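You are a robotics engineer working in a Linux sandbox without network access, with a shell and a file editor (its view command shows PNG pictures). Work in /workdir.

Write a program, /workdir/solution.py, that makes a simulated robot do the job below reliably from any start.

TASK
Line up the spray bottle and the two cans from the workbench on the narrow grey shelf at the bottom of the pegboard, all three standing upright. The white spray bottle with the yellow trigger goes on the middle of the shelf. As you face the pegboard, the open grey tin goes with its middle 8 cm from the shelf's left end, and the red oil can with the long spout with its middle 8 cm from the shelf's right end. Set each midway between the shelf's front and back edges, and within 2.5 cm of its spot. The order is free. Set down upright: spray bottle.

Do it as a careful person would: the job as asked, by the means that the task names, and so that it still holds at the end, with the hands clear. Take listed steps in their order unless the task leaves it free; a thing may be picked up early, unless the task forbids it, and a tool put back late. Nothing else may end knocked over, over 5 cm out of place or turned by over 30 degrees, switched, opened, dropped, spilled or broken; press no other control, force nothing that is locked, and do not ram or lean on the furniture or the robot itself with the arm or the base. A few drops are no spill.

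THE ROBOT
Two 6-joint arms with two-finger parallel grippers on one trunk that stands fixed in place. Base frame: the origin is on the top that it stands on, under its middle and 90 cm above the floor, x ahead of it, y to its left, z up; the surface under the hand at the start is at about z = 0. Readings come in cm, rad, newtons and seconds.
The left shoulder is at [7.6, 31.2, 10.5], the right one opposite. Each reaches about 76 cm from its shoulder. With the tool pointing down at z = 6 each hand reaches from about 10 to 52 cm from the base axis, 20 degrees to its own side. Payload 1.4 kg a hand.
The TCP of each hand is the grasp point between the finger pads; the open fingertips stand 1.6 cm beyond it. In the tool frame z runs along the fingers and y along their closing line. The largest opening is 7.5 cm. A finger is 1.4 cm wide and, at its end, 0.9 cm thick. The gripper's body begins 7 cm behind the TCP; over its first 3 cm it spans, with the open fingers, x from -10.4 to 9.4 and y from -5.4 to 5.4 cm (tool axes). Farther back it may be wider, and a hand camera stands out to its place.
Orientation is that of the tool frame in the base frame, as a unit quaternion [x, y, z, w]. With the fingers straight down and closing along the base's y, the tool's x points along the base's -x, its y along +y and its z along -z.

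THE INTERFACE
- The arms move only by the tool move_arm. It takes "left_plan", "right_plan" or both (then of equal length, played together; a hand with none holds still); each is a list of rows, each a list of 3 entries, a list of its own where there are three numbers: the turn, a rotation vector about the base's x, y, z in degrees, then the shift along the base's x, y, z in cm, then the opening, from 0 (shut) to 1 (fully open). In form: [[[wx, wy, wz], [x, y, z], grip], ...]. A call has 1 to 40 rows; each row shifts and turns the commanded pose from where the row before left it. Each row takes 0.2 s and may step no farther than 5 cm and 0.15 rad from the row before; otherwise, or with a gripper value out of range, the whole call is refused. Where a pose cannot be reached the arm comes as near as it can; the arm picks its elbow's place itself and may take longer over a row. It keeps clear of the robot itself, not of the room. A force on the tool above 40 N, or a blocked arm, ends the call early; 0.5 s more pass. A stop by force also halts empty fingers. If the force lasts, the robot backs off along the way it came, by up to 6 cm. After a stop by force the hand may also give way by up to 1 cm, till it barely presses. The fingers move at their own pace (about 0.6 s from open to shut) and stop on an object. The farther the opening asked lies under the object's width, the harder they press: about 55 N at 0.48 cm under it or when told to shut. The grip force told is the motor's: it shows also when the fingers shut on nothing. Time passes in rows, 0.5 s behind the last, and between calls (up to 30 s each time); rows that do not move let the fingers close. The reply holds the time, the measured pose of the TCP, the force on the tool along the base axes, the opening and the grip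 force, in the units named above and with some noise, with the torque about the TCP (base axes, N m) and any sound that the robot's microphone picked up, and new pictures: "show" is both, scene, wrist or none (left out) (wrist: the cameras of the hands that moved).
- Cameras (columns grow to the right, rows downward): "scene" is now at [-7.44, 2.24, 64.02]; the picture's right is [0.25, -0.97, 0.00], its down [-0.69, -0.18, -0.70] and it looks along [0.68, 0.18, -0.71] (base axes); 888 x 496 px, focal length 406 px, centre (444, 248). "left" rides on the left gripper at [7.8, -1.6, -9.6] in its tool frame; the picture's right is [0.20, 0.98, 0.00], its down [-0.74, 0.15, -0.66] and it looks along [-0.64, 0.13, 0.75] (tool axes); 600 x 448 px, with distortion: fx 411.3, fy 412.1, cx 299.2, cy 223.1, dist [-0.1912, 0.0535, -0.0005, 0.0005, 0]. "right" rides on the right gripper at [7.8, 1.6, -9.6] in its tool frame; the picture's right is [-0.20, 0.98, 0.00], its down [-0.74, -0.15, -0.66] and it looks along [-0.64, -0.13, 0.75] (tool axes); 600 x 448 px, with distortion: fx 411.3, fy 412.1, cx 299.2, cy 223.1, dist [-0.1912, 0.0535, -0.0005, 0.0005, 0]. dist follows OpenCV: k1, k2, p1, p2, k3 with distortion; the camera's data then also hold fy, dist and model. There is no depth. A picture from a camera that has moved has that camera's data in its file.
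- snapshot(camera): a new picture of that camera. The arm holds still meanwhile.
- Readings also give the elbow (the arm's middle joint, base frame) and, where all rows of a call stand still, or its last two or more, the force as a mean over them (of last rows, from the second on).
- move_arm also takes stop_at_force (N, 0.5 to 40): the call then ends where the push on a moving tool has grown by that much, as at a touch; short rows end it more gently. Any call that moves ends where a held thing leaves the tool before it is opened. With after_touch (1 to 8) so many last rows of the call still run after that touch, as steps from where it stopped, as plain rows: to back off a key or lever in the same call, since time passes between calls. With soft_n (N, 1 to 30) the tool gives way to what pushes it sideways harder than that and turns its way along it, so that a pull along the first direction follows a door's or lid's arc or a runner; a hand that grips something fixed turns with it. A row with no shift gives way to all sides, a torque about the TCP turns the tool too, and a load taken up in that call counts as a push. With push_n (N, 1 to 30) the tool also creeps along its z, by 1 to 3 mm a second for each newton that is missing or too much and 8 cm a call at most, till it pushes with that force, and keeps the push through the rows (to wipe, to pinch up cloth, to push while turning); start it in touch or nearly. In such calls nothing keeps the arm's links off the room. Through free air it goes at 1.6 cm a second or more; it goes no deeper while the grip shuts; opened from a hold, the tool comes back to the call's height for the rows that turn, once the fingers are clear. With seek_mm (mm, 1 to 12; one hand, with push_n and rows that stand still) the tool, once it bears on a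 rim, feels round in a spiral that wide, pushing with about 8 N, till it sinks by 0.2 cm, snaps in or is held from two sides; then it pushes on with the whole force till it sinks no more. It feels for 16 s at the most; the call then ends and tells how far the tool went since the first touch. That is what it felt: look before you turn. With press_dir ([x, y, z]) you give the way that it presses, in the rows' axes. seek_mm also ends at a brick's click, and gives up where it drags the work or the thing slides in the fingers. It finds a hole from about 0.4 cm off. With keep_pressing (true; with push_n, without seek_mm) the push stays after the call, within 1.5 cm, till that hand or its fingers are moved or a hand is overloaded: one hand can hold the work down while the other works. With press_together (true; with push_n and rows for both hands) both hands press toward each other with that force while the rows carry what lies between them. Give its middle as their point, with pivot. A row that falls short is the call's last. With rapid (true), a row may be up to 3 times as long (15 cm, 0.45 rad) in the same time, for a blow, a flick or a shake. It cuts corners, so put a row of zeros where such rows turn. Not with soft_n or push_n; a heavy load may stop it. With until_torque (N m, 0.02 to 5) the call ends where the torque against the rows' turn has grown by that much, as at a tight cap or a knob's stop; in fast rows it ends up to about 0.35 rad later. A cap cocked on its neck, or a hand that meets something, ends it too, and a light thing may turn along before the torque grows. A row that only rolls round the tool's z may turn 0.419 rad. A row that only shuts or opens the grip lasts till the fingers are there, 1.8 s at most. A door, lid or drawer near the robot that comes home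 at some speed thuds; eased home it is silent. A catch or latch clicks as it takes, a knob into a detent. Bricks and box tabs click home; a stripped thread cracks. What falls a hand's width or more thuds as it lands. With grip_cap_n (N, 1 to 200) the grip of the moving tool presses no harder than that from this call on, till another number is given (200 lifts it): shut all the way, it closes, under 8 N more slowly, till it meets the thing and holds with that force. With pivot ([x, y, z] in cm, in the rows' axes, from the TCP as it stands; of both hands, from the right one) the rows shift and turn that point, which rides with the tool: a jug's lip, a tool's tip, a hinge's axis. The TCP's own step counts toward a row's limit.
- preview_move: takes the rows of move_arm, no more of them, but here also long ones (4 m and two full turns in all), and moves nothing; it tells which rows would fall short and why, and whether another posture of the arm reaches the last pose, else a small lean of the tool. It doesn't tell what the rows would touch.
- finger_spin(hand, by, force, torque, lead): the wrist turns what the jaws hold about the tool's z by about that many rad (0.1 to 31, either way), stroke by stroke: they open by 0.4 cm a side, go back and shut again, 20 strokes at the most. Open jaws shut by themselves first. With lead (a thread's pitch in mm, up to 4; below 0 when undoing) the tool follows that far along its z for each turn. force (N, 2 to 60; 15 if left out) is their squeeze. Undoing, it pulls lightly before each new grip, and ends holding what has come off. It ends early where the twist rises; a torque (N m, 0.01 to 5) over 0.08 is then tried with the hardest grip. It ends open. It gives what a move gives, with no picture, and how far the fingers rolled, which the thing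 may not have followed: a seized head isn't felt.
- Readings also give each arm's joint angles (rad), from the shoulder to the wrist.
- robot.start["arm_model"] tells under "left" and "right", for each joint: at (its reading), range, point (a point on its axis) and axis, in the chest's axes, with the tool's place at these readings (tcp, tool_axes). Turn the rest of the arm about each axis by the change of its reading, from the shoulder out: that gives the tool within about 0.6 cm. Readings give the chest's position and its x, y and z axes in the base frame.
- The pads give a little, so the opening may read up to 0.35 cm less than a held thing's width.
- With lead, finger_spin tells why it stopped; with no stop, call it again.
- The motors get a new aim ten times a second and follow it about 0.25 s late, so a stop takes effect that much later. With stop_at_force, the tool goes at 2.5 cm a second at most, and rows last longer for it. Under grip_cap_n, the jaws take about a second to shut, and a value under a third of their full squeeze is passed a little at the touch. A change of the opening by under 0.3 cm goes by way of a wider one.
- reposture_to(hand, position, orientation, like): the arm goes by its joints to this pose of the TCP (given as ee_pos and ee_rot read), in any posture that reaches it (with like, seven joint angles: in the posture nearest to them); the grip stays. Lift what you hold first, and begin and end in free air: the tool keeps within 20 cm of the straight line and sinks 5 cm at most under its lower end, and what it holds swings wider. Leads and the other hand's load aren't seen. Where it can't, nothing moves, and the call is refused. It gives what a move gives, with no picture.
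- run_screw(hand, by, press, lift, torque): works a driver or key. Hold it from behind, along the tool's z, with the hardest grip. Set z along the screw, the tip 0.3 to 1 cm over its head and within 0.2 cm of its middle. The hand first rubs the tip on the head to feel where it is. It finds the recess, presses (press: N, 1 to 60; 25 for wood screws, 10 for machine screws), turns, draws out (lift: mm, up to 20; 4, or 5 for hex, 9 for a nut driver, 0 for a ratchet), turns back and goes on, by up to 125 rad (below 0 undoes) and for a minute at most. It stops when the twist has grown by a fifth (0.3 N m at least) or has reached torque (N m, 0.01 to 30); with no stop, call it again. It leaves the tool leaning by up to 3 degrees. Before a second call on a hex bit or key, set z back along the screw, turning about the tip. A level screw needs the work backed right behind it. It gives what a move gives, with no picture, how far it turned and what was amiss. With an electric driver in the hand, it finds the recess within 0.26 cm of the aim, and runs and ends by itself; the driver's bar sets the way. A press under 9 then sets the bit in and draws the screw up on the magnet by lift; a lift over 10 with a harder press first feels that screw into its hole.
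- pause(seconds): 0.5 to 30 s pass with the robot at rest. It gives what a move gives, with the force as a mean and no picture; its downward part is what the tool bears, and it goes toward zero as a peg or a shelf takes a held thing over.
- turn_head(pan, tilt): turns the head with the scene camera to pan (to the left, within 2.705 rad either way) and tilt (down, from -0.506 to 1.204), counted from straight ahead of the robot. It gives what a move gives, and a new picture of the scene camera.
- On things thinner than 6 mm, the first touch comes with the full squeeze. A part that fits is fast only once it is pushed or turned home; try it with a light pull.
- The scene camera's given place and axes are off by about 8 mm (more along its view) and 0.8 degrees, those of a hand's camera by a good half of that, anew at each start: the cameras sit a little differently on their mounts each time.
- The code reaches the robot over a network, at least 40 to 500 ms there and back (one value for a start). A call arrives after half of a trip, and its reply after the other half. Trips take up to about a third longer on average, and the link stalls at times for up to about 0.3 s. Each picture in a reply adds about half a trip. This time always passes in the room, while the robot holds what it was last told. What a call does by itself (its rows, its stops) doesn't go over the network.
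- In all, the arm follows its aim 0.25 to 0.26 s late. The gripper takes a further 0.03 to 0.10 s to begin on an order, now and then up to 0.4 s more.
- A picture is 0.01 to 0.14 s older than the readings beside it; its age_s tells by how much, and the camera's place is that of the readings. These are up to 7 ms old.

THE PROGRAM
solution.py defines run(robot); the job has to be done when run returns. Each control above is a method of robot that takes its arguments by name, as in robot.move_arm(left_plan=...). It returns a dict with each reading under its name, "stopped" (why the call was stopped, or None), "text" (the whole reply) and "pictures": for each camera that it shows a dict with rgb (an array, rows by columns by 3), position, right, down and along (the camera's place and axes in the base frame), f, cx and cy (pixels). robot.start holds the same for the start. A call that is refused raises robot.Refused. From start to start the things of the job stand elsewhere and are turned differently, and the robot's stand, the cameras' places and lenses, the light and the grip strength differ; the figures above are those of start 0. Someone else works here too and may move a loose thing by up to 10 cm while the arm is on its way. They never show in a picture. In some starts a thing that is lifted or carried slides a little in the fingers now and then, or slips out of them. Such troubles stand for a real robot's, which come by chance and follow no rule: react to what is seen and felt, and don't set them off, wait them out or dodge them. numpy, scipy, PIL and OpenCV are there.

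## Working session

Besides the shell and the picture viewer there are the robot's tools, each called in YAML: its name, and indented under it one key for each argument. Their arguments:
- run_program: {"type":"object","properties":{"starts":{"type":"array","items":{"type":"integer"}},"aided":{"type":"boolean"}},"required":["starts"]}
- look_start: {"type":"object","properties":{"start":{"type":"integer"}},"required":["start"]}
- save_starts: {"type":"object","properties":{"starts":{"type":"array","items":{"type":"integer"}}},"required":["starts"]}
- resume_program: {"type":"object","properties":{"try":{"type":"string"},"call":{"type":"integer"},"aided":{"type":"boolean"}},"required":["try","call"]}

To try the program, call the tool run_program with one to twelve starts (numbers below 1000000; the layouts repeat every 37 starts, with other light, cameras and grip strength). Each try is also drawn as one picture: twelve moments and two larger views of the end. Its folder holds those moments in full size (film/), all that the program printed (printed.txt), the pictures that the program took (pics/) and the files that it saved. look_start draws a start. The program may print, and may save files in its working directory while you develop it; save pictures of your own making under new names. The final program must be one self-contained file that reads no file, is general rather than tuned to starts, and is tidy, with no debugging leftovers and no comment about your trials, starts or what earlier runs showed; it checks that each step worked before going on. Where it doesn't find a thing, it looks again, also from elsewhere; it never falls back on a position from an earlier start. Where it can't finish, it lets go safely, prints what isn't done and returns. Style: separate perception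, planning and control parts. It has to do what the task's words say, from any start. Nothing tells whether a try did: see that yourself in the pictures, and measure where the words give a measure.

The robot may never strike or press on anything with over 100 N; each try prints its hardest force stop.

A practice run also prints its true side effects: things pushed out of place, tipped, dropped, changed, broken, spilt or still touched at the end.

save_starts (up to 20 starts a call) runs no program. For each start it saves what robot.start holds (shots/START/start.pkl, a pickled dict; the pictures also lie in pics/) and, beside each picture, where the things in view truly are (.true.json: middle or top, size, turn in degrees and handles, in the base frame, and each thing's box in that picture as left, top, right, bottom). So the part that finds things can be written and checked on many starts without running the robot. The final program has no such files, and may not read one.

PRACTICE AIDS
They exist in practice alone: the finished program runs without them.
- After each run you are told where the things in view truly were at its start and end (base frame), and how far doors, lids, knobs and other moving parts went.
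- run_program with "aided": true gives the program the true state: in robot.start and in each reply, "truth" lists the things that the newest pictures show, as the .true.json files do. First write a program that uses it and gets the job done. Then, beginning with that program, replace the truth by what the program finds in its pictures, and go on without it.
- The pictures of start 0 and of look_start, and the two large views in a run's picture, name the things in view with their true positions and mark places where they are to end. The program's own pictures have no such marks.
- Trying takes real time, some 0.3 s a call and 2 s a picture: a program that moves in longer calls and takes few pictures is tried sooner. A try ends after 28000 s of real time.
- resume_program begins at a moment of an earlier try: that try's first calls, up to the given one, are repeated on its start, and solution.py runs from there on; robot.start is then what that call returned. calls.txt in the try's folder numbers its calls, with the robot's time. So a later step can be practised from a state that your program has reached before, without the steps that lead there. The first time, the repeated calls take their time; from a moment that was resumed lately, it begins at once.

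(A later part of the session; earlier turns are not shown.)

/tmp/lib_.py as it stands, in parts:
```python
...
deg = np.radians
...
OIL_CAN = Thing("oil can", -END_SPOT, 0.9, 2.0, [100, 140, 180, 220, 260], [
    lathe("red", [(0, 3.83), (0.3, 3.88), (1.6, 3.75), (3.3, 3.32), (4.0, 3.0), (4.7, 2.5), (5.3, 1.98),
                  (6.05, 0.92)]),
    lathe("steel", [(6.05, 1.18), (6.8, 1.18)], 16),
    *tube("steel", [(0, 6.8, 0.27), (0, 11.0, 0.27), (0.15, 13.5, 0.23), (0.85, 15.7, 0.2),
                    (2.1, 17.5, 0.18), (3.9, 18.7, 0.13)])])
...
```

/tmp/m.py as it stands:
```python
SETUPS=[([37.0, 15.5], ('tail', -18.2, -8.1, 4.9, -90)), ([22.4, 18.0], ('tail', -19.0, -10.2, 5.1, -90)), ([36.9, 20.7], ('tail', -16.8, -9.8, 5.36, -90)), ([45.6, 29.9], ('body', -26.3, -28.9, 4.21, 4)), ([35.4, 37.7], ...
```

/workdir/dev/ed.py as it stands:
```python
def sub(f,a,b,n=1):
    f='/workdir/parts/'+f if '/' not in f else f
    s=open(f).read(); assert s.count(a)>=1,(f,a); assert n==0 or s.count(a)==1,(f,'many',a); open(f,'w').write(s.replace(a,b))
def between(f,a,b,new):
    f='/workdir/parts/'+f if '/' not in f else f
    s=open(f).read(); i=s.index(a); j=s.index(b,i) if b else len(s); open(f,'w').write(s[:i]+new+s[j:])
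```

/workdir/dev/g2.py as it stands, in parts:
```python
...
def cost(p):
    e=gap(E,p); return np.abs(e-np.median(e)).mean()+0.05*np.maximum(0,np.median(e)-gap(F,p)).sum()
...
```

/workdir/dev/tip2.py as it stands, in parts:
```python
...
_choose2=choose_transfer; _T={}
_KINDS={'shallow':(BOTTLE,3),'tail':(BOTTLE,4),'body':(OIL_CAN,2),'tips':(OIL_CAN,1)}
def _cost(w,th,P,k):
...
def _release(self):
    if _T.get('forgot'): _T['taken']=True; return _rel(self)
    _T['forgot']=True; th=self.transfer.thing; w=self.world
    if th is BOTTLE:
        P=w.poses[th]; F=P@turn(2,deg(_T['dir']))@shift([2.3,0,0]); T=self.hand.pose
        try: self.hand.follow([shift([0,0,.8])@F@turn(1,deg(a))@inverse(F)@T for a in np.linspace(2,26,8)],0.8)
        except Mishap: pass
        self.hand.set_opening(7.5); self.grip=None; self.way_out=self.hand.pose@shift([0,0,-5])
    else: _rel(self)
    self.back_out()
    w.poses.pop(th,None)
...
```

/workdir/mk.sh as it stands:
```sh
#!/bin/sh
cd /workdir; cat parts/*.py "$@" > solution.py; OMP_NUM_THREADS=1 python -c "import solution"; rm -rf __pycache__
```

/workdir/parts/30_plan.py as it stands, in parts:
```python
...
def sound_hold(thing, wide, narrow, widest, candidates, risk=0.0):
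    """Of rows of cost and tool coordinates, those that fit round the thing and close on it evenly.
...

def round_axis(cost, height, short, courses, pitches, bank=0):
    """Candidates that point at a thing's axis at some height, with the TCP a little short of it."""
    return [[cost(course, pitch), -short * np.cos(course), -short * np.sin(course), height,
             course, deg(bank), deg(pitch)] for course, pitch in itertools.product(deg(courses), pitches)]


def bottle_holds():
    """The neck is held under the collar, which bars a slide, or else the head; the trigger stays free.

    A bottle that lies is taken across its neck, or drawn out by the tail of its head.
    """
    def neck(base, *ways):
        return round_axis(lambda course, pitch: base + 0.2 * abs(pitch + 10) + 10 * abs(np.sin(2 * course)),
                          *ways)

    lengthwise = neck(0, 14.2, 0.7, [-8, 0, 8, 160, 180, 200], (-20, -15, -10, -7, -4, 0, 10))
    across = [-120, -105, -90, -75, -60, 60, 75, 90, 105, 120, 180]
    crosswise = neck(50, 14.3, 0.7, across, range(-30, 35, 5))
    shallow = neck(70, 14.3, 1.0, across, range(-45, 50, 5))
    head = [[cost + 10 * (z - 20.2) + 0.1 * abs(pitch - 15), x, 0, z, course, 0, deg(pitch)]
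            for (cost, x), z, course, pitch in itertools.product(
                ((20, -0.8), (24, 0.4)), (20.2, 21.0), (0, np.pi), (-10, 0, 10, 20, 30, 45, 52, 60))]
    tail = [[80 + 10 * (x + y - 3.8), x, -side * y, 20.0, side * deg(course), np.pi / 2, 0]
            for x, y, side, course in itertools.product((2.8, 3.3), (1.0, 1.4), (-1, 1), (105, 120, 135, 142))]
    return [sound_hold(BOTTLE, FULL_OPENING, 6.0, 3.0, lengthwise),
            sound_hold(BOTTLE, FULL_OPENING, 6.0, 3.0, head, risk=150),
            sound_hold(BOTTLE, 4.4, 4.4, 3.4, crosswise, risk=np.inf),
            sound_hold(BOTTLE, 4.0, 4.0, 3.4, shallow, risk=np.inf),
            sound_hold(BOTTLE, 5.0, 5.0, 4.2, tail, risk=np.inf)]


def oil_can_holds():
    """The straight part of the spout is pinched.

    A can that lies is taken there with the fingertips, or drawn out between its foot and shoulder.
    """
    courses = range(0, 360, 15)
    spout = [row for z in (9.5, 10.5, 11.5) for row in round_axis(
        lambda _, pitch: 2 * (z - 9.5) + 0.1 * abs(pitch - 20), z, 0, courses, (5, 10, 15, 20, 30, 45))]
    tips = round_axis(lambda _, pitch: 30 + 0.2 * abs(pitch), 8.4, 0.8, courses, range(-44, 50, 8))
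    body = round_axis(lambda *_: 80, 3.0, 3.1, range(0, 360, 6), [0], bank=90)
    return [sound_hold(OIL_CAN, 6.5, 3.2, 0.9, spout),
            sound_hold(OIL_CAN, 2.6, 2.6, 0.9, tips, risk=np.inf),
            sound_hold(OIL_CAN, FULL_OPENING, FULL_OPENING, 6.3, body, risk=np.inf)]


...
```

```bash
cd /workdir && grep -v hand_gauge runs/049_start30/log.txt | cut -c1-200 | tail -48; echo; grep -v hand_gauge runs/049_start12/log.txt | cut -c1-200 | sed -n '/== transfer/,$p' | head -50
```

```text
55 t134 advance/pick/watch/look rows 1 both [32.8 21.2  8.  41.4 -1.5 59.6] w 3.98 lead [0. 0. 0. 0. 0. 0.] F [-2.  1. -1.] 
      fit_resting spr q0.79 s0.37 err [ 0.15 -0.    0.09] tilt 94.8/95 yaw -0 true [33.5, 21.3, 2.2] 0.1s
      sight spr q0.77 s0.46 err [-0.03 -0.35 -0.06] tilt 94.8/95 yaw 0 true [33.5, 21.3, 2.2] 0.3s
56 t136 advance/pick rows 4  [32.7 20.8  8.1 41.9 -2.6 59.8] w 3.98 lead [0. 0. 0. 0. 0. 0.] F [ 3. -1.  0.] 
57 t138 advance/pick rows 3  [32.7 20.5  8.1 42.  -2.9 59.7] w 3.98 lead [-0.1  0.  -0.  -0.2  0.  -0.4] F [ 3. -0.  0.] 
58 t140 advance/pick rows 7  [34.  21.5  5.6 42.7 -3.  59.4] w 3.98 lead [-0.1  0.  -0.  -0.2  0.  -0.4] F [ 0. -0.  1.] 
59 t140 advance/pick rows 1 wrist [34.  21.5  5.6 42.7 -3.  59.4] w 3.98 lead [-0.1  0.  -0.  -0.2  0.  -0.4] F [-1. -1.  1.] 
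      sight spr q0.57 s0.33 err [ 0.12 -0.09 -0.2 ] tilt 94.2/95 yaw 1 true [33.5, 21.3, 2.2] 0.3s
60 t143 advance/pick rows 7  [35.2 22.8  2.9 43.5 -2.9 59.3] w 3.98 lead [-0.1  0.  -0.  -0.2  0.  -0.4] F [ 1. -2.  1.] 
61 t143 advance/pick rows 1 wrist [35.2 22.8  2.8 43.5 -2.9 59.3] w 3.98 lead [-0.1  0.  -0.  -0.2  0.  -0.4] F [ 1. -0.  1.] 
      sight spr q0.38 s0.28 err [ 0.29  0.5  -0.22] tilt 94.8/95 yaw 1 true [33.5, 21.3, 2.2] 0.4s
62 t145 advance/pick rows 4  [35.4 23.4  2.8 43.4 -3.1 59.5] w 3.98 lead [-0.1  0.  -0.  -0.2  0.  -0.4] F [ 1. -1.  1.] 
63 t146 advance/pick rows 1 wrist [35.4 23.4  2.8 43.4 -3.1 59.5] w 3.98 lead [-0.1  0.  -0.  -0.2  0.  -0.4] F [ 1. -1.  1.] 
      sight spr q0.58 s0.26 err [ 0.43  0.5  -0.32] tilt 94.2/95 yaw -1 true [33.5, 21.3, 2.2] 0.3s
64 t148 advance/pick rows 2  [35.5 23.3  2.7 43.1 -3.  59.5] w 3.23 lead [-0.1  0.  -0.  -0.2  0.  -0.4] F [-2.  0. -1.] 
65 t148 advance/pick rows 1 wrist [35.5 23.3  2.7 43.1 -3.  59.5] w 3.23 lead [-0.1  0.  -0.  -0.2  0.  -0.4] F [-1. -0.  0.] 
      sight_held spr q0.57 s0.26 err [ 0.46  0.56 -0.38] tilt 94.2/95 yaw -1 true [33.4, 21.4, 2.2] ng1 grip [ 0.1 -0.1 -0.2 -0.2 -1.3  0.2] 0.5s
66 t150 advance/pick rows 4  [35.6 23.2  3.  43.2 -3.5 59.4] w 3.22 lead [0. 0. 0. 0. 0. 0.] F [ 1. -0. -0.] 
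67 t151 advance/deliver/look rows 1 both [35.6 23.2  3.  43.2 -3.5 59.4] w 3.22 lead [0. 0. 0. 0. 0. 0.] F [ 1. -1. -1.] 
      sight_held spr q0.60 s0.29 err [ 0.62  0.37 -0.34] tilt 93.0/93 yaw -0 true [33.4, 21.4, 2.3] ng1 grip [-0.  -0.2 -0.2 -1.4 -0.4  0.2] 0.5s
!! Looking again: no free way was found.
68 t158 advance/deliver/look rows 1 both [35.7 23.2  3.  43.2 -3.7 59.3] w 3.21 lead [0. 0. 0. 0. 0. 0.] F [ 1. -0. -1.] 
      sight_held spr q0.56 s0.30 err [ 0.51  0.49 -0.5 ] tilt 92.4/94 yaw -1 true [33.5, 21.4, 2.4] ng1 grip [ 0.1 -0.2 -0.2 -1.8 -1.2 -0.2] 0.5s
!! Looking again: no free way was found.
69 t164 advance/deliver/look rows 1 both [35.7 23.2  3.1 43.2 -3.7 59.3] w 3.21 lead [0. 0. 0. 0. 0. 0.] F [ 1. -0. -1.] 
      sight_held spr q0.56 s0.30 err [ 0.51  0.5  -0.48] tilt 92.4/93 yaw -1 true [33.5, 21.4, 2.4] ng1 grip [ 0.1 -0.2 -0.2 -1.8 -1.2 -0.2] 0.4s
!! Looking again: no free way was found.
70 t170 advance/deliver/look rows 1 both [35.7 23.2  3.1 43.2 -3.8 59.1] w 3.21 lead [0. 0. 0. 0. 0. 0.] F [ 1.  0. -1.] 
      sight_held spr q0.55 s0.30 err [ 0.53  0.5  -0.49] tilt 92.3/93 yaw -1 true [33.5, 21.4, 2.4] ng1 grip [ 0.1 -0.2 -0.2 -1.8 -1.2 -0.2] 0.4s
!! Looking again: no free way was found.
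71 t175 advance/deliver/look rows 1 both [35.7 23.2  3.1 43.2 -3.8 59.1] w 3.21 lead [0. 0. 0. 0. 0. 0.] F [ 0. -1. -1.] 
      sight_held spr q0.54 s0.30 err [ 0.55  0.51 -0.51] tilt 91.9/93 yaw -1 true [33.5, 21.4, 2.4] ng1 grip [ 0.1 -0.2 -0.2 -2.2 -1.4 -0.3] 0.5s
!! Looking again: no free way was found.
72 t181 put_away/deliver/look rows 1 both [35.7 23.2  3.1 43.2 -3.8 59.1] w 3.21 lead [0. 0. 0. 0. 0. 0.] F [-0. -0. -1.] 
      sight_held spr q0.57 s0.30 err [ 0.55  0.51 -0.5 ] tilt 91.9/93 yaw -1 true [33.5, 21.4, 2.4] ng1 grip [ 0.1 -0.2 -0.2 -2.2 -1.4 -0.3] 0.5s
73 t191 put_away/lower_in_place rows 5  [35.7 23.1  3.5 43.1 -3.9 59.1] w 3.21 lead [0. 0. 0. 0. 0. 0.] F [-3.  1. -5.] 
74 t192 put_away/lower_in_place/_release/release rows 2  [36.  23.1  3.8 43.2 -4.8 58.5] w 4.03 lead [0. 0. 0. 0. 0. 0.] F [ 3. -0.  1.] 
75 t195 survey/rise/back_out rows 12  [33.4 21.4  8.7 42.9 -4.9 58.5] w 4.03 lead [0. 0. 0. 0. 0. 0.] F [ 0.  0. -2.] 
76 t200 survey/rise rows 18  [ 33.5  21.5  26.5  42.7 -10.8  55.3] w 4.03 lead [0. 0. 0. 0. 0. 0.] F [ 0.  0. -4.] 
77 t202 survey/travel rows 8  [30.1 31.4 28.7 40.2 -6.6 50.8] w 4.03 lead [0. 0. 0. 0. 0. 0.] F [ 0. -1.  0.] 
78 t202 survey/travel/watch/look rows 1 both [30.1 31.4 28.8 40.2 -6.6 50.7] w 4.03 lead [0. 0. 0. 0. 0. 0.] F [ 1. -1.  1.] 
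79 t205 survey/travel rows 7  [27.  39.9 30.7 38.1 -3.3 46.6] w 4.03 lead [0. 0. 0. 0. 0. 0.] F [-1. -2. -4.] 
80 t206 survey/travel/watch/look rows 1 both [27.  39.9 30.7 38.1 -3.3 46.6] w 4.03 lead [0. 0. 0. 0. 0. 0.] F [-1. -2. -2.] 
81 t209 survey/travel rows 8  [24.4 48.4 32.7 35.8 -0.2 42.5] w 4.03 lead [0. 0. 0. 0. 0. 0.] F [ 1. -2. -2.] 
82 t210 survey/look rows 1 both [24.4 48.4 32.7 35.8 -0.2 42.5] w 4.03 lead [0. 0. 0. 0. 0. 0.] F [ 0. -1. -1.] 
!! Not done: the grey tin does not stand on its spot.
!! Not done: the spray bottle does not stand on its spot.
!! Not done: the oil can does not stand on its spot.

== transfer oil can cost 185 [ 33.   14.1   6.3 -30.5  13.9  80.4] -> [ 31.5  14.9   6.3 -30.   13.   82. ]
60 t165 advance/pick rows 2  [24.3 48.2 33.1 35.3 -0.2 42.2] w 7.48 lead [0. 0. 0. 0. 0. 0.] F [1. 0. 2.] 
61 t167 advance/pick/travel rows 9  [26.1 39.4 28.1 18.5  3.2 51.7] w 7.48 lead [0. 0. 0. 0. 0. 0.] F [-1.  1.  2.] 
62 t168 advance/pick/travel/watch/look rows 1 both [26.1 39.4 28.1 18.5  3.2 51.7] w 7.48 lead [0. 0. 0. 0. 0. 0.] F [0. 1. 1.] 
63 t172 advance/pick/travel rows 9  [27.7 30.7 22.8  1.9  6.9 61.6] w 7.48 lead [0. 0. 0. 0. 0. 0.] F [-0.  1.  1.] 
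64 t172 advance/pick/travel/watch/look rows 1 both [27.7 30.7 22.8  1.9  6.9 61.6] w 7.48 lead [0. 0. 0. 0. 0. 0.] F [-0. -0.  2.] 
      fit_resting gre q0.95 s0.44 err [0.24 0.08 0.02] tilt 0.0/0 yaw -86 true [44.1, 41.2, 3.0] 0.2s
      fit_resting spr q0.63 s0.41 err [ 0.3   0.2  -0.06] tilt 0.0/0 yaw -1 true [44.8, 29.9, 11.2] 0.2s
65 t176 advance/pick/travel rows 9  [ 29.5  22.   17.5 -14.2  10.3  71.1] w 7.48 lead [0. 0. 0. 0. 0. 0.] F [-2.  1. -2.] 
66 t177 advance/pick/travel/watch/look rows 1 both [ 29.5  22.   17.5 -14.2  10.3  71.1] w 7.48 lead [0. 0. 0. 0. 0. 0.] F [-1.  1. -1.] 
      fit_resting spr q0.14 s0.03 err [ 0.09  0.05 -0.06] tilt 0.0/0 yaw 0 true [44.8, 29.9, 11.2] 0.1s
67 t181 advance/pick/travel rows 9  [ 31.3  13.2  12.3 -30.2  13.6  80.4] w 7.48 lead [0. 0. 0. 0. 0. 0.] F [-2.  3. -2.] 
68 t182 advance/pick/watch/look rows 1 both [ 31.4  13.2  12.3 -30.2  13.6  80.3] w 7.48 lead [0. 0. 0. 0. 0. 0.] F [-2.  2. -1.] 
      fit_resting gre q0.00 s0.00 err [0.23 0.12 0.02] tilt 0.0/0 yaw -86 true [44.1, 41.2, 3.0] 0.3s
      fit_resting spr q0.36 s0.10 err [ 0.3   0.27 -0.06] tilt 0.0/0 yaw -1 true [44.8, 29.9, 11.2] 0.2s
      sight oil q0.82 s0.93 err [ 0.1  -0.17 -0.03] tilt 103.8/103 yaw -1 true [31.1, 8.1, 1.7] 0.3s
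69 t186 advance/pick rows 4  [ 31.3  12.9  12.2 -30.6  13.6  80.6] w 7.48 lead [0. 0. 0. 0. 0. 0.] F [-3.  3. -3.] 
70 t188 advance/pick rows 3  [ 31.3  13.   11.9 -30.6  13.7  80.6] w 7.48 lead [ 0.1 -0.2  0.7 -0.7 -0.2 -0. ] F [ 2. -2.  1.] 
71 t190 advance/pick rows 6  [ 32.1  13.4   9.2 -30.2  13.8  80.2] w 7.48 lead [ 0.1 -0.2  0.7 -0.7 -0.2 -0. ] F [-1.  0.  1.] 
72 t191 advance/pick rows 3  [ 32.2  13.4   9.  -30.2  13.8  80.3] w 7.48 lead [ 0.3 -0.   0.8 -1.  -0.1  0.3] F [-0.  1.  0.] 
73 t192 advance/pick rows 1 wrist [ 32.2  13.4   9.  -30.2  13.8  80.3] w 7.48 lead [ 0.3 -0.   0.8 -1.  -0.1  0.3] F [-1.  1.  1.] 
      sight oil q0.78 s0.90 err [ 0.17 -0.07 -0.02] tilt 103.5/103 yaw -1 true [31.1, 8.1, 1.7] 0.3s
74 t194 advance/pick rows 6  [ 33.2  14.    6.1 -29.7  13.8  80.3] w 7.48 lead [ 0.3 -0.   0.8 -1.  -0.1  0.3] F [-0.  0.  1.] 
75 t195 advance/pick rows 1 wrist [ 33.2  14.    6.1 -29.8  13.9  80.5] w 7.48 lead [ 0.3 -0.   0.8 -1.  -0.1  0.3] F [-0. -0.  1.] 
      sight oil q0.74 s0.79 err [ 0.23 -0.03 -0.12] tilt 104.1/103 yaw -1 true [31.1, 8.1, 1.7] 0.3s
76 t198 advance/pick rows 2  [ 33.   14.    6.2 -30.5  12.9  80.6] w 5.35 lead [ 0.3 -0.   0.8 -1.  -0.1  0.3] F [-0.  3.  6.] 
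77 t198 advance/pick rows 1 wrist [ 33.   14.    6.2 -30.5  12.7  80.7] w 5.35 lead [ 0.3 -0.   0.8 -1.  -0.1  0.3] F [-1.  3.  6.] 
      sight_held oil q0.47 s0.73 err [-0.04 -0.1   0.07] tilt 102.9/104 yaw -2 true [31.1, 8.1, 1.7] ng1 grip [-0.   0.  -0.1  0.2  0.1 -0.2] 0.4s
78 t201 advance/pick rows 5  [ 33.1  13.9   7.  -30.9  12.4  80.5] w 4.62 lead [0. 0. 0. 0. 0. 0.] F [-1.  3.  5.] 
79 t203 advance/pick rows 3  [ 33.   13.9   6.9 -31.   12.5  80.4] w 4.66 lead [-0.1  0.2  0.6 -0.6 -0.3 -0.4] F [ 5.  4. 15.] 
80 t204 advance/pick rows 3  [ 33.   14.    6.8 -30.9  12.5  80.5] w 4.66 lead [-0.1  0.5  1.  -0.9 -0.6 -0.8] F [ 1.  1. 20.] 
81 t205 advance/deliver/look rows 1 both [ 33.   14.    6.8 -30.9  12.4  80.6] w 4.66 lead [-0.1  0.5  1.  -0.9 -0.6 -0.8] F [ 0.  2. 20.] 
      sight_held oil q0.74 s0.77 err [-0.13 -0.17 -0.04] tilt 103.5/105 yaw -5 true [31.0, 8.0, 1.5] ng1 grip [ 0.1 -0.8 -0.6  1.1 -0.   0.3] 0.5s
82 t208 advance/deliver/travel rows 4  [ 32.3  14.5   7.2 -28.8  11.4  79.9] w 4.5 lead [-0.1  0.5  1.  -0.9 -0.6 -0.8] F [ 3. -2.  5.] 
83 t209 advance/deliver/travel rows 3  [ 32.   14.7   7.3 -28.3  10.9  80.4] w 4.43 lead [ 0.1  0.   1.2  0.6 -0.7  0.2] F [ 1. -0.  3.] 
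84 t210 advance/deliver/watch/look rows 1 both [ 32.   14.7   7.3 -28.3  10.9  80.4] w 4.43 lead [ 0.1  0.   1.2  0.6 -0.7  0.2] F [1. 1. 3.] 
      sight_held oil q0.70 s0.77 err [-0.34 -0.01  0.13] tilt 102.8/106 yaw -8 true [30.5, 8.3, 1.7] ng1 grip [ 0.2 -1.  -0.7  2.   0.  -0.8] 0.3s
      fit_resting gre q0.00 s0.00 err [0.23 0.12 0.02] tilt 0.0/0 yaw -86 true [44.1, 41.2, 3.0] 0.2s
      fit_resting spr q0.39 s0.08 err [ 0.24  0.2  -0.06] tilt 0.0/0 yaw -0 true [44.8, 29.9, 11.2] 0.1s
85 t214 advance/deliver rows 6  [ 31.6  16.6   8.7 -30.9  14.8  84. ] w 0.02 lead [ 0.1  0.   1.2  0.6 -0.7  0.2] F [-1. -1.  3.] stopped in row 6 (left hand): the held thing left the tool; the comman
!! Looking again: a move ended early (stopped in row 6 (left hand): the held thing left the tool; the commanded pose is now the measured one).
86 t215 advance/deliver/look rows 1 both [ 31.6  16.6   8.7 -30.9  14.8  83.9] w 0.02 lead [0. 0. 0. 0. 0. 0.] F [-2. -1.  4.] 
!! Looking again: the oil can is not in the fingers.
87 t220 advance/next_transfer/survey/rise rows 19  [ 31.6  16.4  26.5 -25.3  14.3  61.4] w 0.02 lead [0. 0. 0. 0. 0. 0.] F [-1.  2. -2.] 
88 t222 advance/next_transfer/survey/travel rows 8  [29.5 25.1 28.2 -8.7 10.  56.4] w 0.02 lead [0. 0. 0. 0. 0. 0.] F [ 0. -1. -0.] 
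89 t223 advance/next_transfer/survey/travel/watch/look rows 1 both [29.5 25.1 28.2 -8.7 10.  56.4] w 0.02 lead [0. 0. 0. 0. 0. 0.] F [-0. -2.  2.] 
      fit_resting gre q0.84 s0.42 err [0.16 0.15 0.02] tilt 0.0/0 yaw -86 true [44.1, 41.2, 3.0] 0.2s
      fit_resting spr q0.57 s0.29 err [ 0.16  0.12 -0.06] tilt 0.0/0 yaw 0 true [44.8, 29.9, 11.2] 0.2s
      fit_resting oil q0.47 s1.00 err [0.39 1.27 0.64] tilt 104.0/103 yaw -1 true [29.9, 8.2, 1.7] 0.1s
90 t228 advance/next_transfer/survey/travel rows 7  [27.7 32.8 29.6  6.2  6.6 52. ] w 0.02 lead [0. 0. 0. 0. 0. 0.] F [ 1. -1.  2.] 
```

```bash
cd /workdir && for s in 8 31 5; do grep -v hand_gauge runs/049_start$s/log.txt | cut -c1-220 | grep -B2 -A8 "_release rows" | head -14; echo; done
```

```text
45 t104 advance/deliver/touch_down/look rows 1 both [ 34.4  14.7  15.1 -65.1   2.   -1.3] w 2.99 lead [0. 0. 0. 0. 0. 0.] F [-3. -1.  7.] 
      sight_held spr q0.22 s0.23 err [ 0.45 -0.03  0.65] tilt 2.3/1 yaw -15 true [34.1, 14.6, 11.3] ng1 grip [-0.2  0.1  0.1  0.3  0.4  0.7] 0.8s
46 t109 advance/deliver/_release rows 19  [ 28.5  13.   15.1 -65.   23.8  -4. ] w 2.99 lead [0. 0. 0. 0. 0. 0.] F [ 3.  0. -1.]  left hand out of reach, approached as far as the arm can: row 17 (row 17: joint 3 at its en
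47 t110 advance/deliver/_release rows 2  [ 28.5  13.   15.2 -64.5  24.7  -4.2] w 7.49 lead [0. 0. 0. 0. 0. 0.] F [1. 0. 1.] 
48 t112 advance/deliver/_release/back_out rows 11  [ 28.3  14.   15.3 -64.1  24.8  -3.8] w 7.49 lead [0. 0. 0. 0. 0. 0.] F [-2. -2.  0.]  left hand out of reach, approached as far as the arm can: row 4 (row 4: joint 3 at
49 t113 advance/deliver/_release/back_out rows 3  [ 28.2  14.3  15.3 -64.   25.   -3.9] w 7.49 lead [ 3. -3.  3. -3.  3. -3.] F [ 1. -2. -1.]  left hand out of reach, approached as far as the arm can: row 1 (row 1: joint
50 t114 advance/deliver/_release/back_out rows 3  [ 27.9  14.7  15.3 -64.5  24.8  -3.3] w 7.49 lead [ 3. -3.  3. -3.  3. -3.] F [ 1. -1. -2.]  left hand out of reach, approached as far as the arm can: row 1 (row 1: joint
51 t115 advance/deliver/_release/back_out rows 3  [ 27.5  15.2  15.3 -64.8  24.7  -2.9] w 7.49 lead [ 3. -3.  3. -3.  3. -3.] F [-0. -2. -2.]  left hand out of reach, approached as far as the arm can: row 1 (row 1: joint
52 t120 advance/next_transfer/survey/rise rows 19  [ 27.5  15.3  35.1 -64.6  26.1  -3.8] w 7.48 lead [0. 0. 0. 0. 0. 0.] F [-0.  0. -4.] 
53 t122 advance/next_transfer/survey/travel rows 9  [ 26.7  23.8  34.9 -42.7  20.1   7.3] w 7.48 lead [0. 0. 0. 0. 0. 0.] F [-0.  0.  2.] 
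54 t123 advance/next_transfer/survey/travel/watch/look rows 1 both [ 26.7  23.8  34.9 -42.6  20.1   7.3] w 7.48 lead [0. 0. 0. 0. 0. 0.] F [ 0. -0.  1.] 
55 t127 advance/next_transfer/survey/travel rows 9  [ 25.9  32.2  34.5 -21.1  13.6  18.7] w 7.48 lead [0. 0. 0. 0. 0. 0.] F [ 0. -1. -2.] 

37 t74 advance/deliver/touch_down/look rows 1 both [ 38.4  26.2  14.1 -45.   -0.4   0.4] w 2.81 lead [0. 0. 0. 0. 0. 0.] F [ 0. -0. -1.] 
      sight_held spr q0.50 s0.66 err [ 0.01 -0.02 -0.22] tilt 0.2/0 yaw -1 true [40.5, 27.8, 11.3] ng2 grip [ 0.1  0.  -0.  -0.4  0.4  0.5] 2.0s
38 t79 advance/deliver/_release rows 17  [ 33.2  22.3  13.9 -44.9  22.9  -3. ] w 2.81 lead [0. 0. 0. 0. 0. 0.] F [ 2.  0. -2.] 
39 t80 advance/deliver/_release rows 2  [ 33.2  22.3  14.2 -44.8  24.6  -3.6] w 7.5 lead [0. 0. 0. 0. 0. 0.] F [0. 0. 1.] 
40 t83 advance/deliver/_release/back_out rows 10  [ 29.8  25.9  13.7 -45.3  24.2  -3. ] w 7.5 lead [0. 0. 0. 0. 0. 0.] F [-1. -2.  2.] 
41 t88 advance/next_transfer/survey/rise rows 21  [ 29.8  25.9  34.7 -45.2  24.8  -3.3] w 7.5 lead [0. 0. 0. 0. 0. 0.] F [-1.  0. -2.] 
42 t90 advance/next_transfer/survey/travel rows 10  [ 28.1  33.6  34.3 -17.9  16.3  12.1] w 7.5 lead [0. 0. 0. 0. 0. 0.] F [ 0. -0. -4.] 
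43 t91 advance/next_transfer/survey/travel/watch/look rows 1 both [ 28.1  33.6  34.3 -17.8  16.2  12.1] w 7.5 lead [0. 0. 0. 0. 0. 0.] F [-0. -0. -2.] 
44 t94 advance/next_transfer/survey/travel rows 10  [26.3 41.4 33.7 10.   8.2 27.4] w 7.5 lead [0. 0. 0. 0. 0. 0.] F [-0.  0. -3.] 
45 t95 advance/next_transfer/survey/travel/watch/look rows 1 both [26.3 41.4 33.7 10.   8.2 27.3] w 7.5 lead [0. 0. 0. 0. 0. 0.] F [-1.  0. -2.] 
46 t98 advance/next_transfer/survey/travel rows 9  [24.5 48.5 33.2 34.9  0.3 41.6] w 7.5 lead [0. 0. 0. 0. 0. 0.] F [-0. -0. -2.] 
47 t99 advance/next_transfer/survey/look rows 1 both [24.5 48.4 33.2 34.9  0.3 41.6] w 7.5 lead [0. 0. 0. 0. 0. 0.] F [-1. -1. -3.] 

40 t97 advance/deliver/touch_down/look rows 1 both [ 45.9  -9.6  13.9 -45.2  -0.4  -7.1] w 2.77 lead [0. 0. 0. 0. 0. 0.] F [-1.  1.  3.] 
      sight_held spr q0.44 s0.23 err [-0.22  0.16 -0.47] tilt 0.6/0 yaw -0 true [45.4, -7.5, 11.2] ng1 grip [-0.1 -0.1  0.2 -0.8  0.3  0.3] 0.6s
41 t102 advance/deliver/_release rows 16  [ 40.6 -13.6  13.6 -45.1  25.2  -9.7] w 2.77 lead [0. 0. 0. 0. 0. 0.] F [ 0. -0.  1.] 
42 t104 advance/deliver/_release rows 2  [ 40.5 -13.7  13.7 -45.2  25.6 -10. ] w 7.5 lead [0. 0. 0. 0. 0. 0.] F [-0. -1. -0.] 
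43 t107 advance/deliver/_release/back_out rows 11  [ 37.1 -10.2  12.1 -46.8  25.9  -8.1] w 7.5 lead [0. 0. 0. 0. 0. 0.] F [ 1. -2. -3.] 
44 t108 advance/deliver/_release/back_out rows 3  [ 37.2 -10.   12.6 -46.   25.8  -9.1] w 7.5 lead [ 0.1 -0.3 -0.  -1.1 -0.5  0.1] F [-1. -1. -3.] 
45 t113 advance/next_transfer/survey/rise rows 23  [ 37.2  -9.8  37.1 -44.7  25.4 -10.8] w 7.5 lead [ 0.1 -0.3 -0.  -1.1 -0.5  0.1] F [-0. -0. -1.] 
46 t116 advance/next_transfer/survey/travel rows 9  [ 34.9   0.9  36.9 -33.5  20.7  -2.5] w 7.5 lead [ 0.1 -0.3 -0.  -1.1 -0.5  0.1] F [-2.  0. -3.] 
47 t117 advance/next_transfer/survey/travel/watch/look rows 1 both [ 34.9   0.9  36.9 -33.5  20.7  -2.5] w 7.5 lead [ 0.1 -0.3 -0.  -1.1 -0.5  0.1] F [-0.  1. -3.] 
48 t120 advance/next_transfer/survey/travel rows 9  [ 32.8  10.4  36.2 -24.1  16.3   6.1] w 7.5 lead [ 0.1 -0.3 -0.  -1.1 -0.5  0.1] F [-1. -1. -1.] 
49 t121 advance/next_transfer/survey/travel/watch/look rows 1 both [ 32.8  10.4  36.2 -24.1  16.3   6.1] w 7.5 lead [ 0.1 -0.3 -0.  -1.1 -0.5  0.1] F [-2. -1. -2.] 
50 t124 advance/next_transfer/survey/travel rows 8  [ 30.7  19.9  35.5 -14.4  12.4  14.7] w 7.5 lead [ 0.1 -0.3 -0.  -1.1 -0.5  0.1] F [ 2.  2. -2.] 
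```

```bash
cd /workdir && cat > /tmp/e.py <<'E'
import sys; sys.path.insert(0,'/workdir/dev')
from ed import *
between('30_plan.py','def round_axis','def bottle_holds','''def round_axis(cost, height, short, courses, pitches):
    """Candidates that point at a thing's axis at some height, with the TCP a little short of it."""
    return [[cost(course, pitch), -short * np.cos(course), -short * np.sin(course), height,
             course, 0, deg(pitch)] for course, pitch in itertools.product(deg(courses), pitches)]


''')
between('30_plan.py','def oil_can_holds','HOLDS = ','''def oil_can_holds():
    """The straight part of the spout is pinched; with the fingertips alone if the can lies."""
    courses = range(0, 360, 15)
    spout = [row for z in (9.5, 10.5, 11.5) for row in round_axis(
        lambda _, pitch: 2 * (z - 9.5) + 0.1 * abs(pitch - 20), z, 0, courses, (5, 10, 15, 20, 30, 45))]
    tips = round_axis(lambda _, pitch: 30 + 0.2 * abs(pitch), 8.4, 0.8, courses, range(-44, 50, 8))
    return [sound_hold(OIL_CAN, 6.5, 3.2, 0.9, spout), sound_hold(OIL_CAN, 2.6, 2.6, 0.9, tips, risk=np.inf)]


''')
sub('/workdir/dev/tip2.py','np.linspace(2,26,8)','np.linspace(2,40,10)')
sub('/workdir/dev/tip2.py',"'body':(OIL_CAN,2),","")
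E
python /tmp/e.py; ./mk.sh dev/spy.py /tmp/m.py dev/tip2.py
```

```text
(no output)
```

run_program:
  starts: [8,31,6,5]
  aided: true

```text
start 8: the program ran to its end; ended at 120 s after 54 calls; force stops 0; side effects: none; picture: runs/050_start8/film.png
truly, at the start (base frame, cm): degreaser spray bottle middle [36.2, 15.5, 11.2], turned 0.0 degrees; pegboard shelf top [47.7, 22.0, 25.8], turned -90.0 degrees; nut tin middle [35.5, 28.6, 3.0], turned 3.0 degrees; oil can middle [25.6, -6.8, 9.4], turned 171.0 degrees; clogged sanding disc middle [25.0, -29.5, 0.1], turned -60.0 degrees; bench scale middle [42.3, -45.0, 0.9], turned -90.0 degrees; bench scale tare button middle [33.7, -50.5, 1.9], slid to -0.0 (shut 0.0, open 0.2); degreaser spray bottle trigger middle [33.1, 15.5, 18.0], turned to -0.0 degrees (shut 0.0, open 20.0); ink pad lid middle [31.6, -63.9, 0.2], turned to 180.0 degrees (shut 0.0, open 180.0); blue backing pad middle [42.3, -42.0, 55.0], turned 30.0 degrees
truly, at the end (base frame, cm): degreaser spray bottle middle [27.6, 14.4, 11.2], turned -78.0 degrees; pegboard shelf top [47.7, 22.0, 25.8], turned -90.0 degrees; nut tin middle [35.5, 28.6, 3.0], turned 3.0 degrees; oil can middle [25.6, -6.8, 9.4], turned 171.0 degrees; clogged sanding disc middle [25.0, -29.5, 0.1], turned -60.0 degrees; bench scale middle [42.3, -45.0, 0.9], turned -90.0 degrees; bench scale tare button middle [33.7, -50.5, 1.9], slid to -0.0 (shut 0.0, open 0.2); degreaser spray bottle trigger middle [27.0, 17.4, 18.0], turned to -0.0 degrees (shut 0.0, open 20.0); ink pad lid middle [31.6, -63.9, 0.2], turned to 180.0 degrees (shut 0.0, open 180.0); masking tape middle [50.2, 53.8, 61.8], turned 79.0 degrees
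truly, parts that move: bench scale tare button slides from 0 (shut) to 2 (open) mm: -0 at the start, -0 to -0 on the way, -0 at the end; degreaser spray bottle trigger turns from 0 (shut) to 20 (open) degrees: -0 at the start, -0 to -0 on the way, -0 at the end; ink pad lid turns from 0 (shut) to 180 (open) degrees: 180 at the start, 180 to 180 on the way, 180 at the end; socket switch turns from -7 (shut) to 7 (open) degrees: -7 at the start, -7 to -7 on the way, -7 at the end; second socket switch turns from -7 (shut) to 7 (open) degrees: 7 at the start, 7 to 7 on the way, 7 at the end
setup tail True

start 31: the program ran to its end; ended at 102 s after 49 calls; force stops 0; side effects: none; picture: runs/050_start31/film.png
truly, at the start (base frame, cm): degreaser spray bottle middle [36.1, 20.7, 11.2], turned 0.0 degrees; nut tin middle [34.9, 46.1, 3.0], turned -84.0 degrees; oil can middle [47.2, 4.4, 9.4], turned -75.0 degrees; degreaser spray bottle trigger middle [33.0, 20.7, 18.0], turned to -0.0 degrees (shut 0.0, open 20.0); bench scale tare button middle [38.7, -35.5, 1.9], slid to -0.0 (shut 0.0, open 0.2); bench scale middle [47.3, -30.0, 0.9], turned -90.0 degrees; socket switch middle [58.4, -35.5, 18.7], turned to -7.0 degrees (shut -7.0, open 7.0); clogged sanding disc middle [30.0, -14.5, 0.1], turned -60.0 degrees; ink pad lid middle [36.6, -48.9, 0.2], turned to 180.0 degrees (shut 0.0, open 180.0); ink pad middle [36.6, -56.0, 0.7], turned 0.0 degrees; blue backing pad middle [47.3, -27.0, 55.0], turned 30.0 degrees
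truly, at the end (base frame, cm): degreaser spray bottle middle [36.7, 24.7, 11.2], turned -52.0 degrees; pegboard shelf top [52.7, 37.0, 25.8], turned -90.0 degrees; nut tin middle [34.9, 46.1, 3.0], turned -84.0 degrees; oil can middle [47.2, 4.4, 9.4], turned -75.0 degrees; bench scale tare button middle [38.7, -35.5, 1.9], slid to -0.0 (shut 0.0, open 0.2); bench scale middle [47.3, -30.0, 0.9], turned -90.0 degrees; socket switch middle [58.4, -35.5, 18.7], turned to -7.0 degrees (shut -7.0, open 7.0); clogged sanding disc middle [30.0, -14.5, 0.1], turned -60.0 degrees; ink pad lid middle [36.6, -48.9, 0.2], turned to 180.0 degrees (shut 0.0, open 180.0); degreaser spray bottle trigger middle [34.8, 27.2, 18.0], turned to -0.0 degrees (shut 0.0, open 20.0); ink pad middle [36.6, -56.0, 0.7], turned 0.0 degrees; blue backing pad middle [47.3, -27.0, 55.0], turned 30.0 degrees; masking tape middle [55.2, 68.8, 61.8], turned 79.0 degrees
truly, parts that move: degreaser spray bottle trigger turns from 0 (shut) to 20 (open) degrees: -0 at the start, -0 to -0 on the way, -0 at the end; bench scale tare button slides from 0 (shut) to 2 (open) mm: -0 at the start, -0 to -0 on the way, -0 at the end; socket switch turns from -7 (shut) to 7 (open) degrees: -7 at the start, -7 to -7 on the way, -7 at the end; ink pad lid turns from 0 (shut) to 180 (open) degrees: 180 at the start, 180 to 180 on the way, 180 at the end
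setup tail True
Looking again: a move ended early (the arm fell short).
Looking again: the spray bottle is not where it was thought to be.

start 6: the program ran to its end; ended at 455 s after 176 calls; force stops 0; side effects: none; picture: runs/050_start6/film.png
truly, at the start (base frame, cm): degreaser spray bottle middle [21.6, 18.0, 11.2], turned 0.0 degrees; pegboard shelf top [47.7, 32.0, 25.8], turned -90.0 degrees; nut tin middle [38.6, 37.2, 3.0], turned -178.0 degrees; oil can middle [32.9, -4.9, 9.4], turned -86.0 degrees; bench scale middle [42.3, -35.0, 0.9], turned -90.0 degrees; clogged sanding disc middle [25.0, -19.5, 0.1], turned -60.0 degrees; bench scale tare button middle [33.7, -40.5, 1.9], slid to -0.0 (shut 0.0, open 0.2); degreaser spray bottle trigger middle [18.5, 18.0, 18.0], turned to -0.0 degrees (shut 0.0, open 20.0); ink pad lid middle [31.6, -53.9, 0.2], turned to 180.0 degrees (shut 0.0, open 180.0); rubber stamp middle [21.8, -58.0, 3.9], turned -90.0 degrees; ink pad middle [31.6, -61.0, 0.7], turned 0.0 degrees
truly, at the end (base frame, cm): degreaser spray bottle middle [35.6, 11.2, 11.2], turned 90.0 degrees; pegboard shelf top [47.7, 32.0, 25.8], turned -90.0 degrees; nut tin middle [38.6, 37.2, 3.0], turned -178.0 degrees; oil can middle [32.9, -4.9, 9.4], turned -86.0 degrees; bench scale middle [42.3, -35.0, 0.9], turned -90.0 degrees; clogged sanding disc middle [25.0, -19.5, 0.1], turned -60.0 degrees; bench scale tare button middle [33.7, -40.5, 1.9], slid to -0.0 (shut 0.0, open 0.2); degreaser spray bottle trigger middle [35.6, 8.1, 18.0], turned to -0.0 degrees (shut 0.0, open 20.0); blue backing pad middle [42.3, -32.0, 55.0], turned 30.0 degrees; masking tape middle [50.2, 63.8, 61.8], turned 79.0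 degrees
truly, parts that move: bench scale tare button slides from 0 (shut) to 2 (open) mm: -0 at the start, -0 to -0 on the way, -0 at the end; degreaser spray bottle trigger turns from 0 (shut) to 20 (open) degrees: -0 at the start, -0 to -0 on the way, -0 at the end; ink pad lid turns from 0 (shut) to 180 (open) degrees: 180 at the start, 180 to 180 on the way, 180 at the end
setup tail True
hold 4 to stand
Looking again: a move ended early (stopped in row 2 (left hand): the held thing left the tool; the commanded pose is now the measured one).
Looking again: the spray bottle is not in the fingers.
Looking again: the spray bottle is not where it was thought to be.
hold 4 to lie
hold 2 to stand

start 5: the program ran to its end; ended at 154 s after 67 calls; force stops 0; side effects: none; picture: runs/050_start5/film.png
truly, at the start (base frame, cm): degreaser spray bottle middle [50.5, 12.5, 11.2], turned 0.0 degrees; pegboard shelf top [52.7, 22.0, 25.8], turned -90.0 degrees; nut tin middle [36.0, 28.8, 3.0], turned 85.0 degrees; oil can middle [51.6, 1.0, 9.4], turned 17.0 degrees; clogged sanding disc middle [30.0, -29.5, 0.1], turned -60.0 degrees; bench scale middle [47.3, -45.0, 0.9], turned -90.0 degrees; degreaser spray bottle trigger middle [47.4, 12.5, 18.0], turned to -0.0 degrees (shut 0.0, open 20.0); ink pad lid middle [36.6, -63.9, 0.2], turned to 180.0 degrees (shut 0.0, open 180.0); blue backing pad middle [47.3, -42.0, 55.0], turned 30.0 degrees; ink pad middle [36.6, -71.0, 0.7], turned 0.0 degrees
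truly, at the end (base frame, cm): degreaser spray bottle middle [32.1, -11.2, 11.2], turned -64.0 degrees; pegboard shelf top [52.7, 22.0, 25.8], turned -90.0 degrees; nut tin middle [36.0, 28.8, 3.0], turned 85.0 degrees; oil can middle [51.6, 1.0, 9.4], turned 17.0 degrees; clogged sanding disc middle [30.0, -29.5, 0.1], turned -60.0 degrees; bench scale middle [47.3, -45.0, 0.9], turned -90.0 degrees; degreaser spray bottle trigger middle [30.8, -8.4, 18.0], turned to -0.0 degrees (shut 0.0, open 20.0); masking tape middle [55.2, 53.8, 61.8], turned 79.0 degrees
truly, parts that move: degreaser spray bottle trigger turns from 0 (shut) to 20 (open) degrees: -0 at the start, -0 to -0 on the way, -0 at the end; ink pad lid turns from 0 (shut) to 180 (open) degrees: 180 at the start, 180 to 180 on the way, 180 at the end
setup shallow True
```

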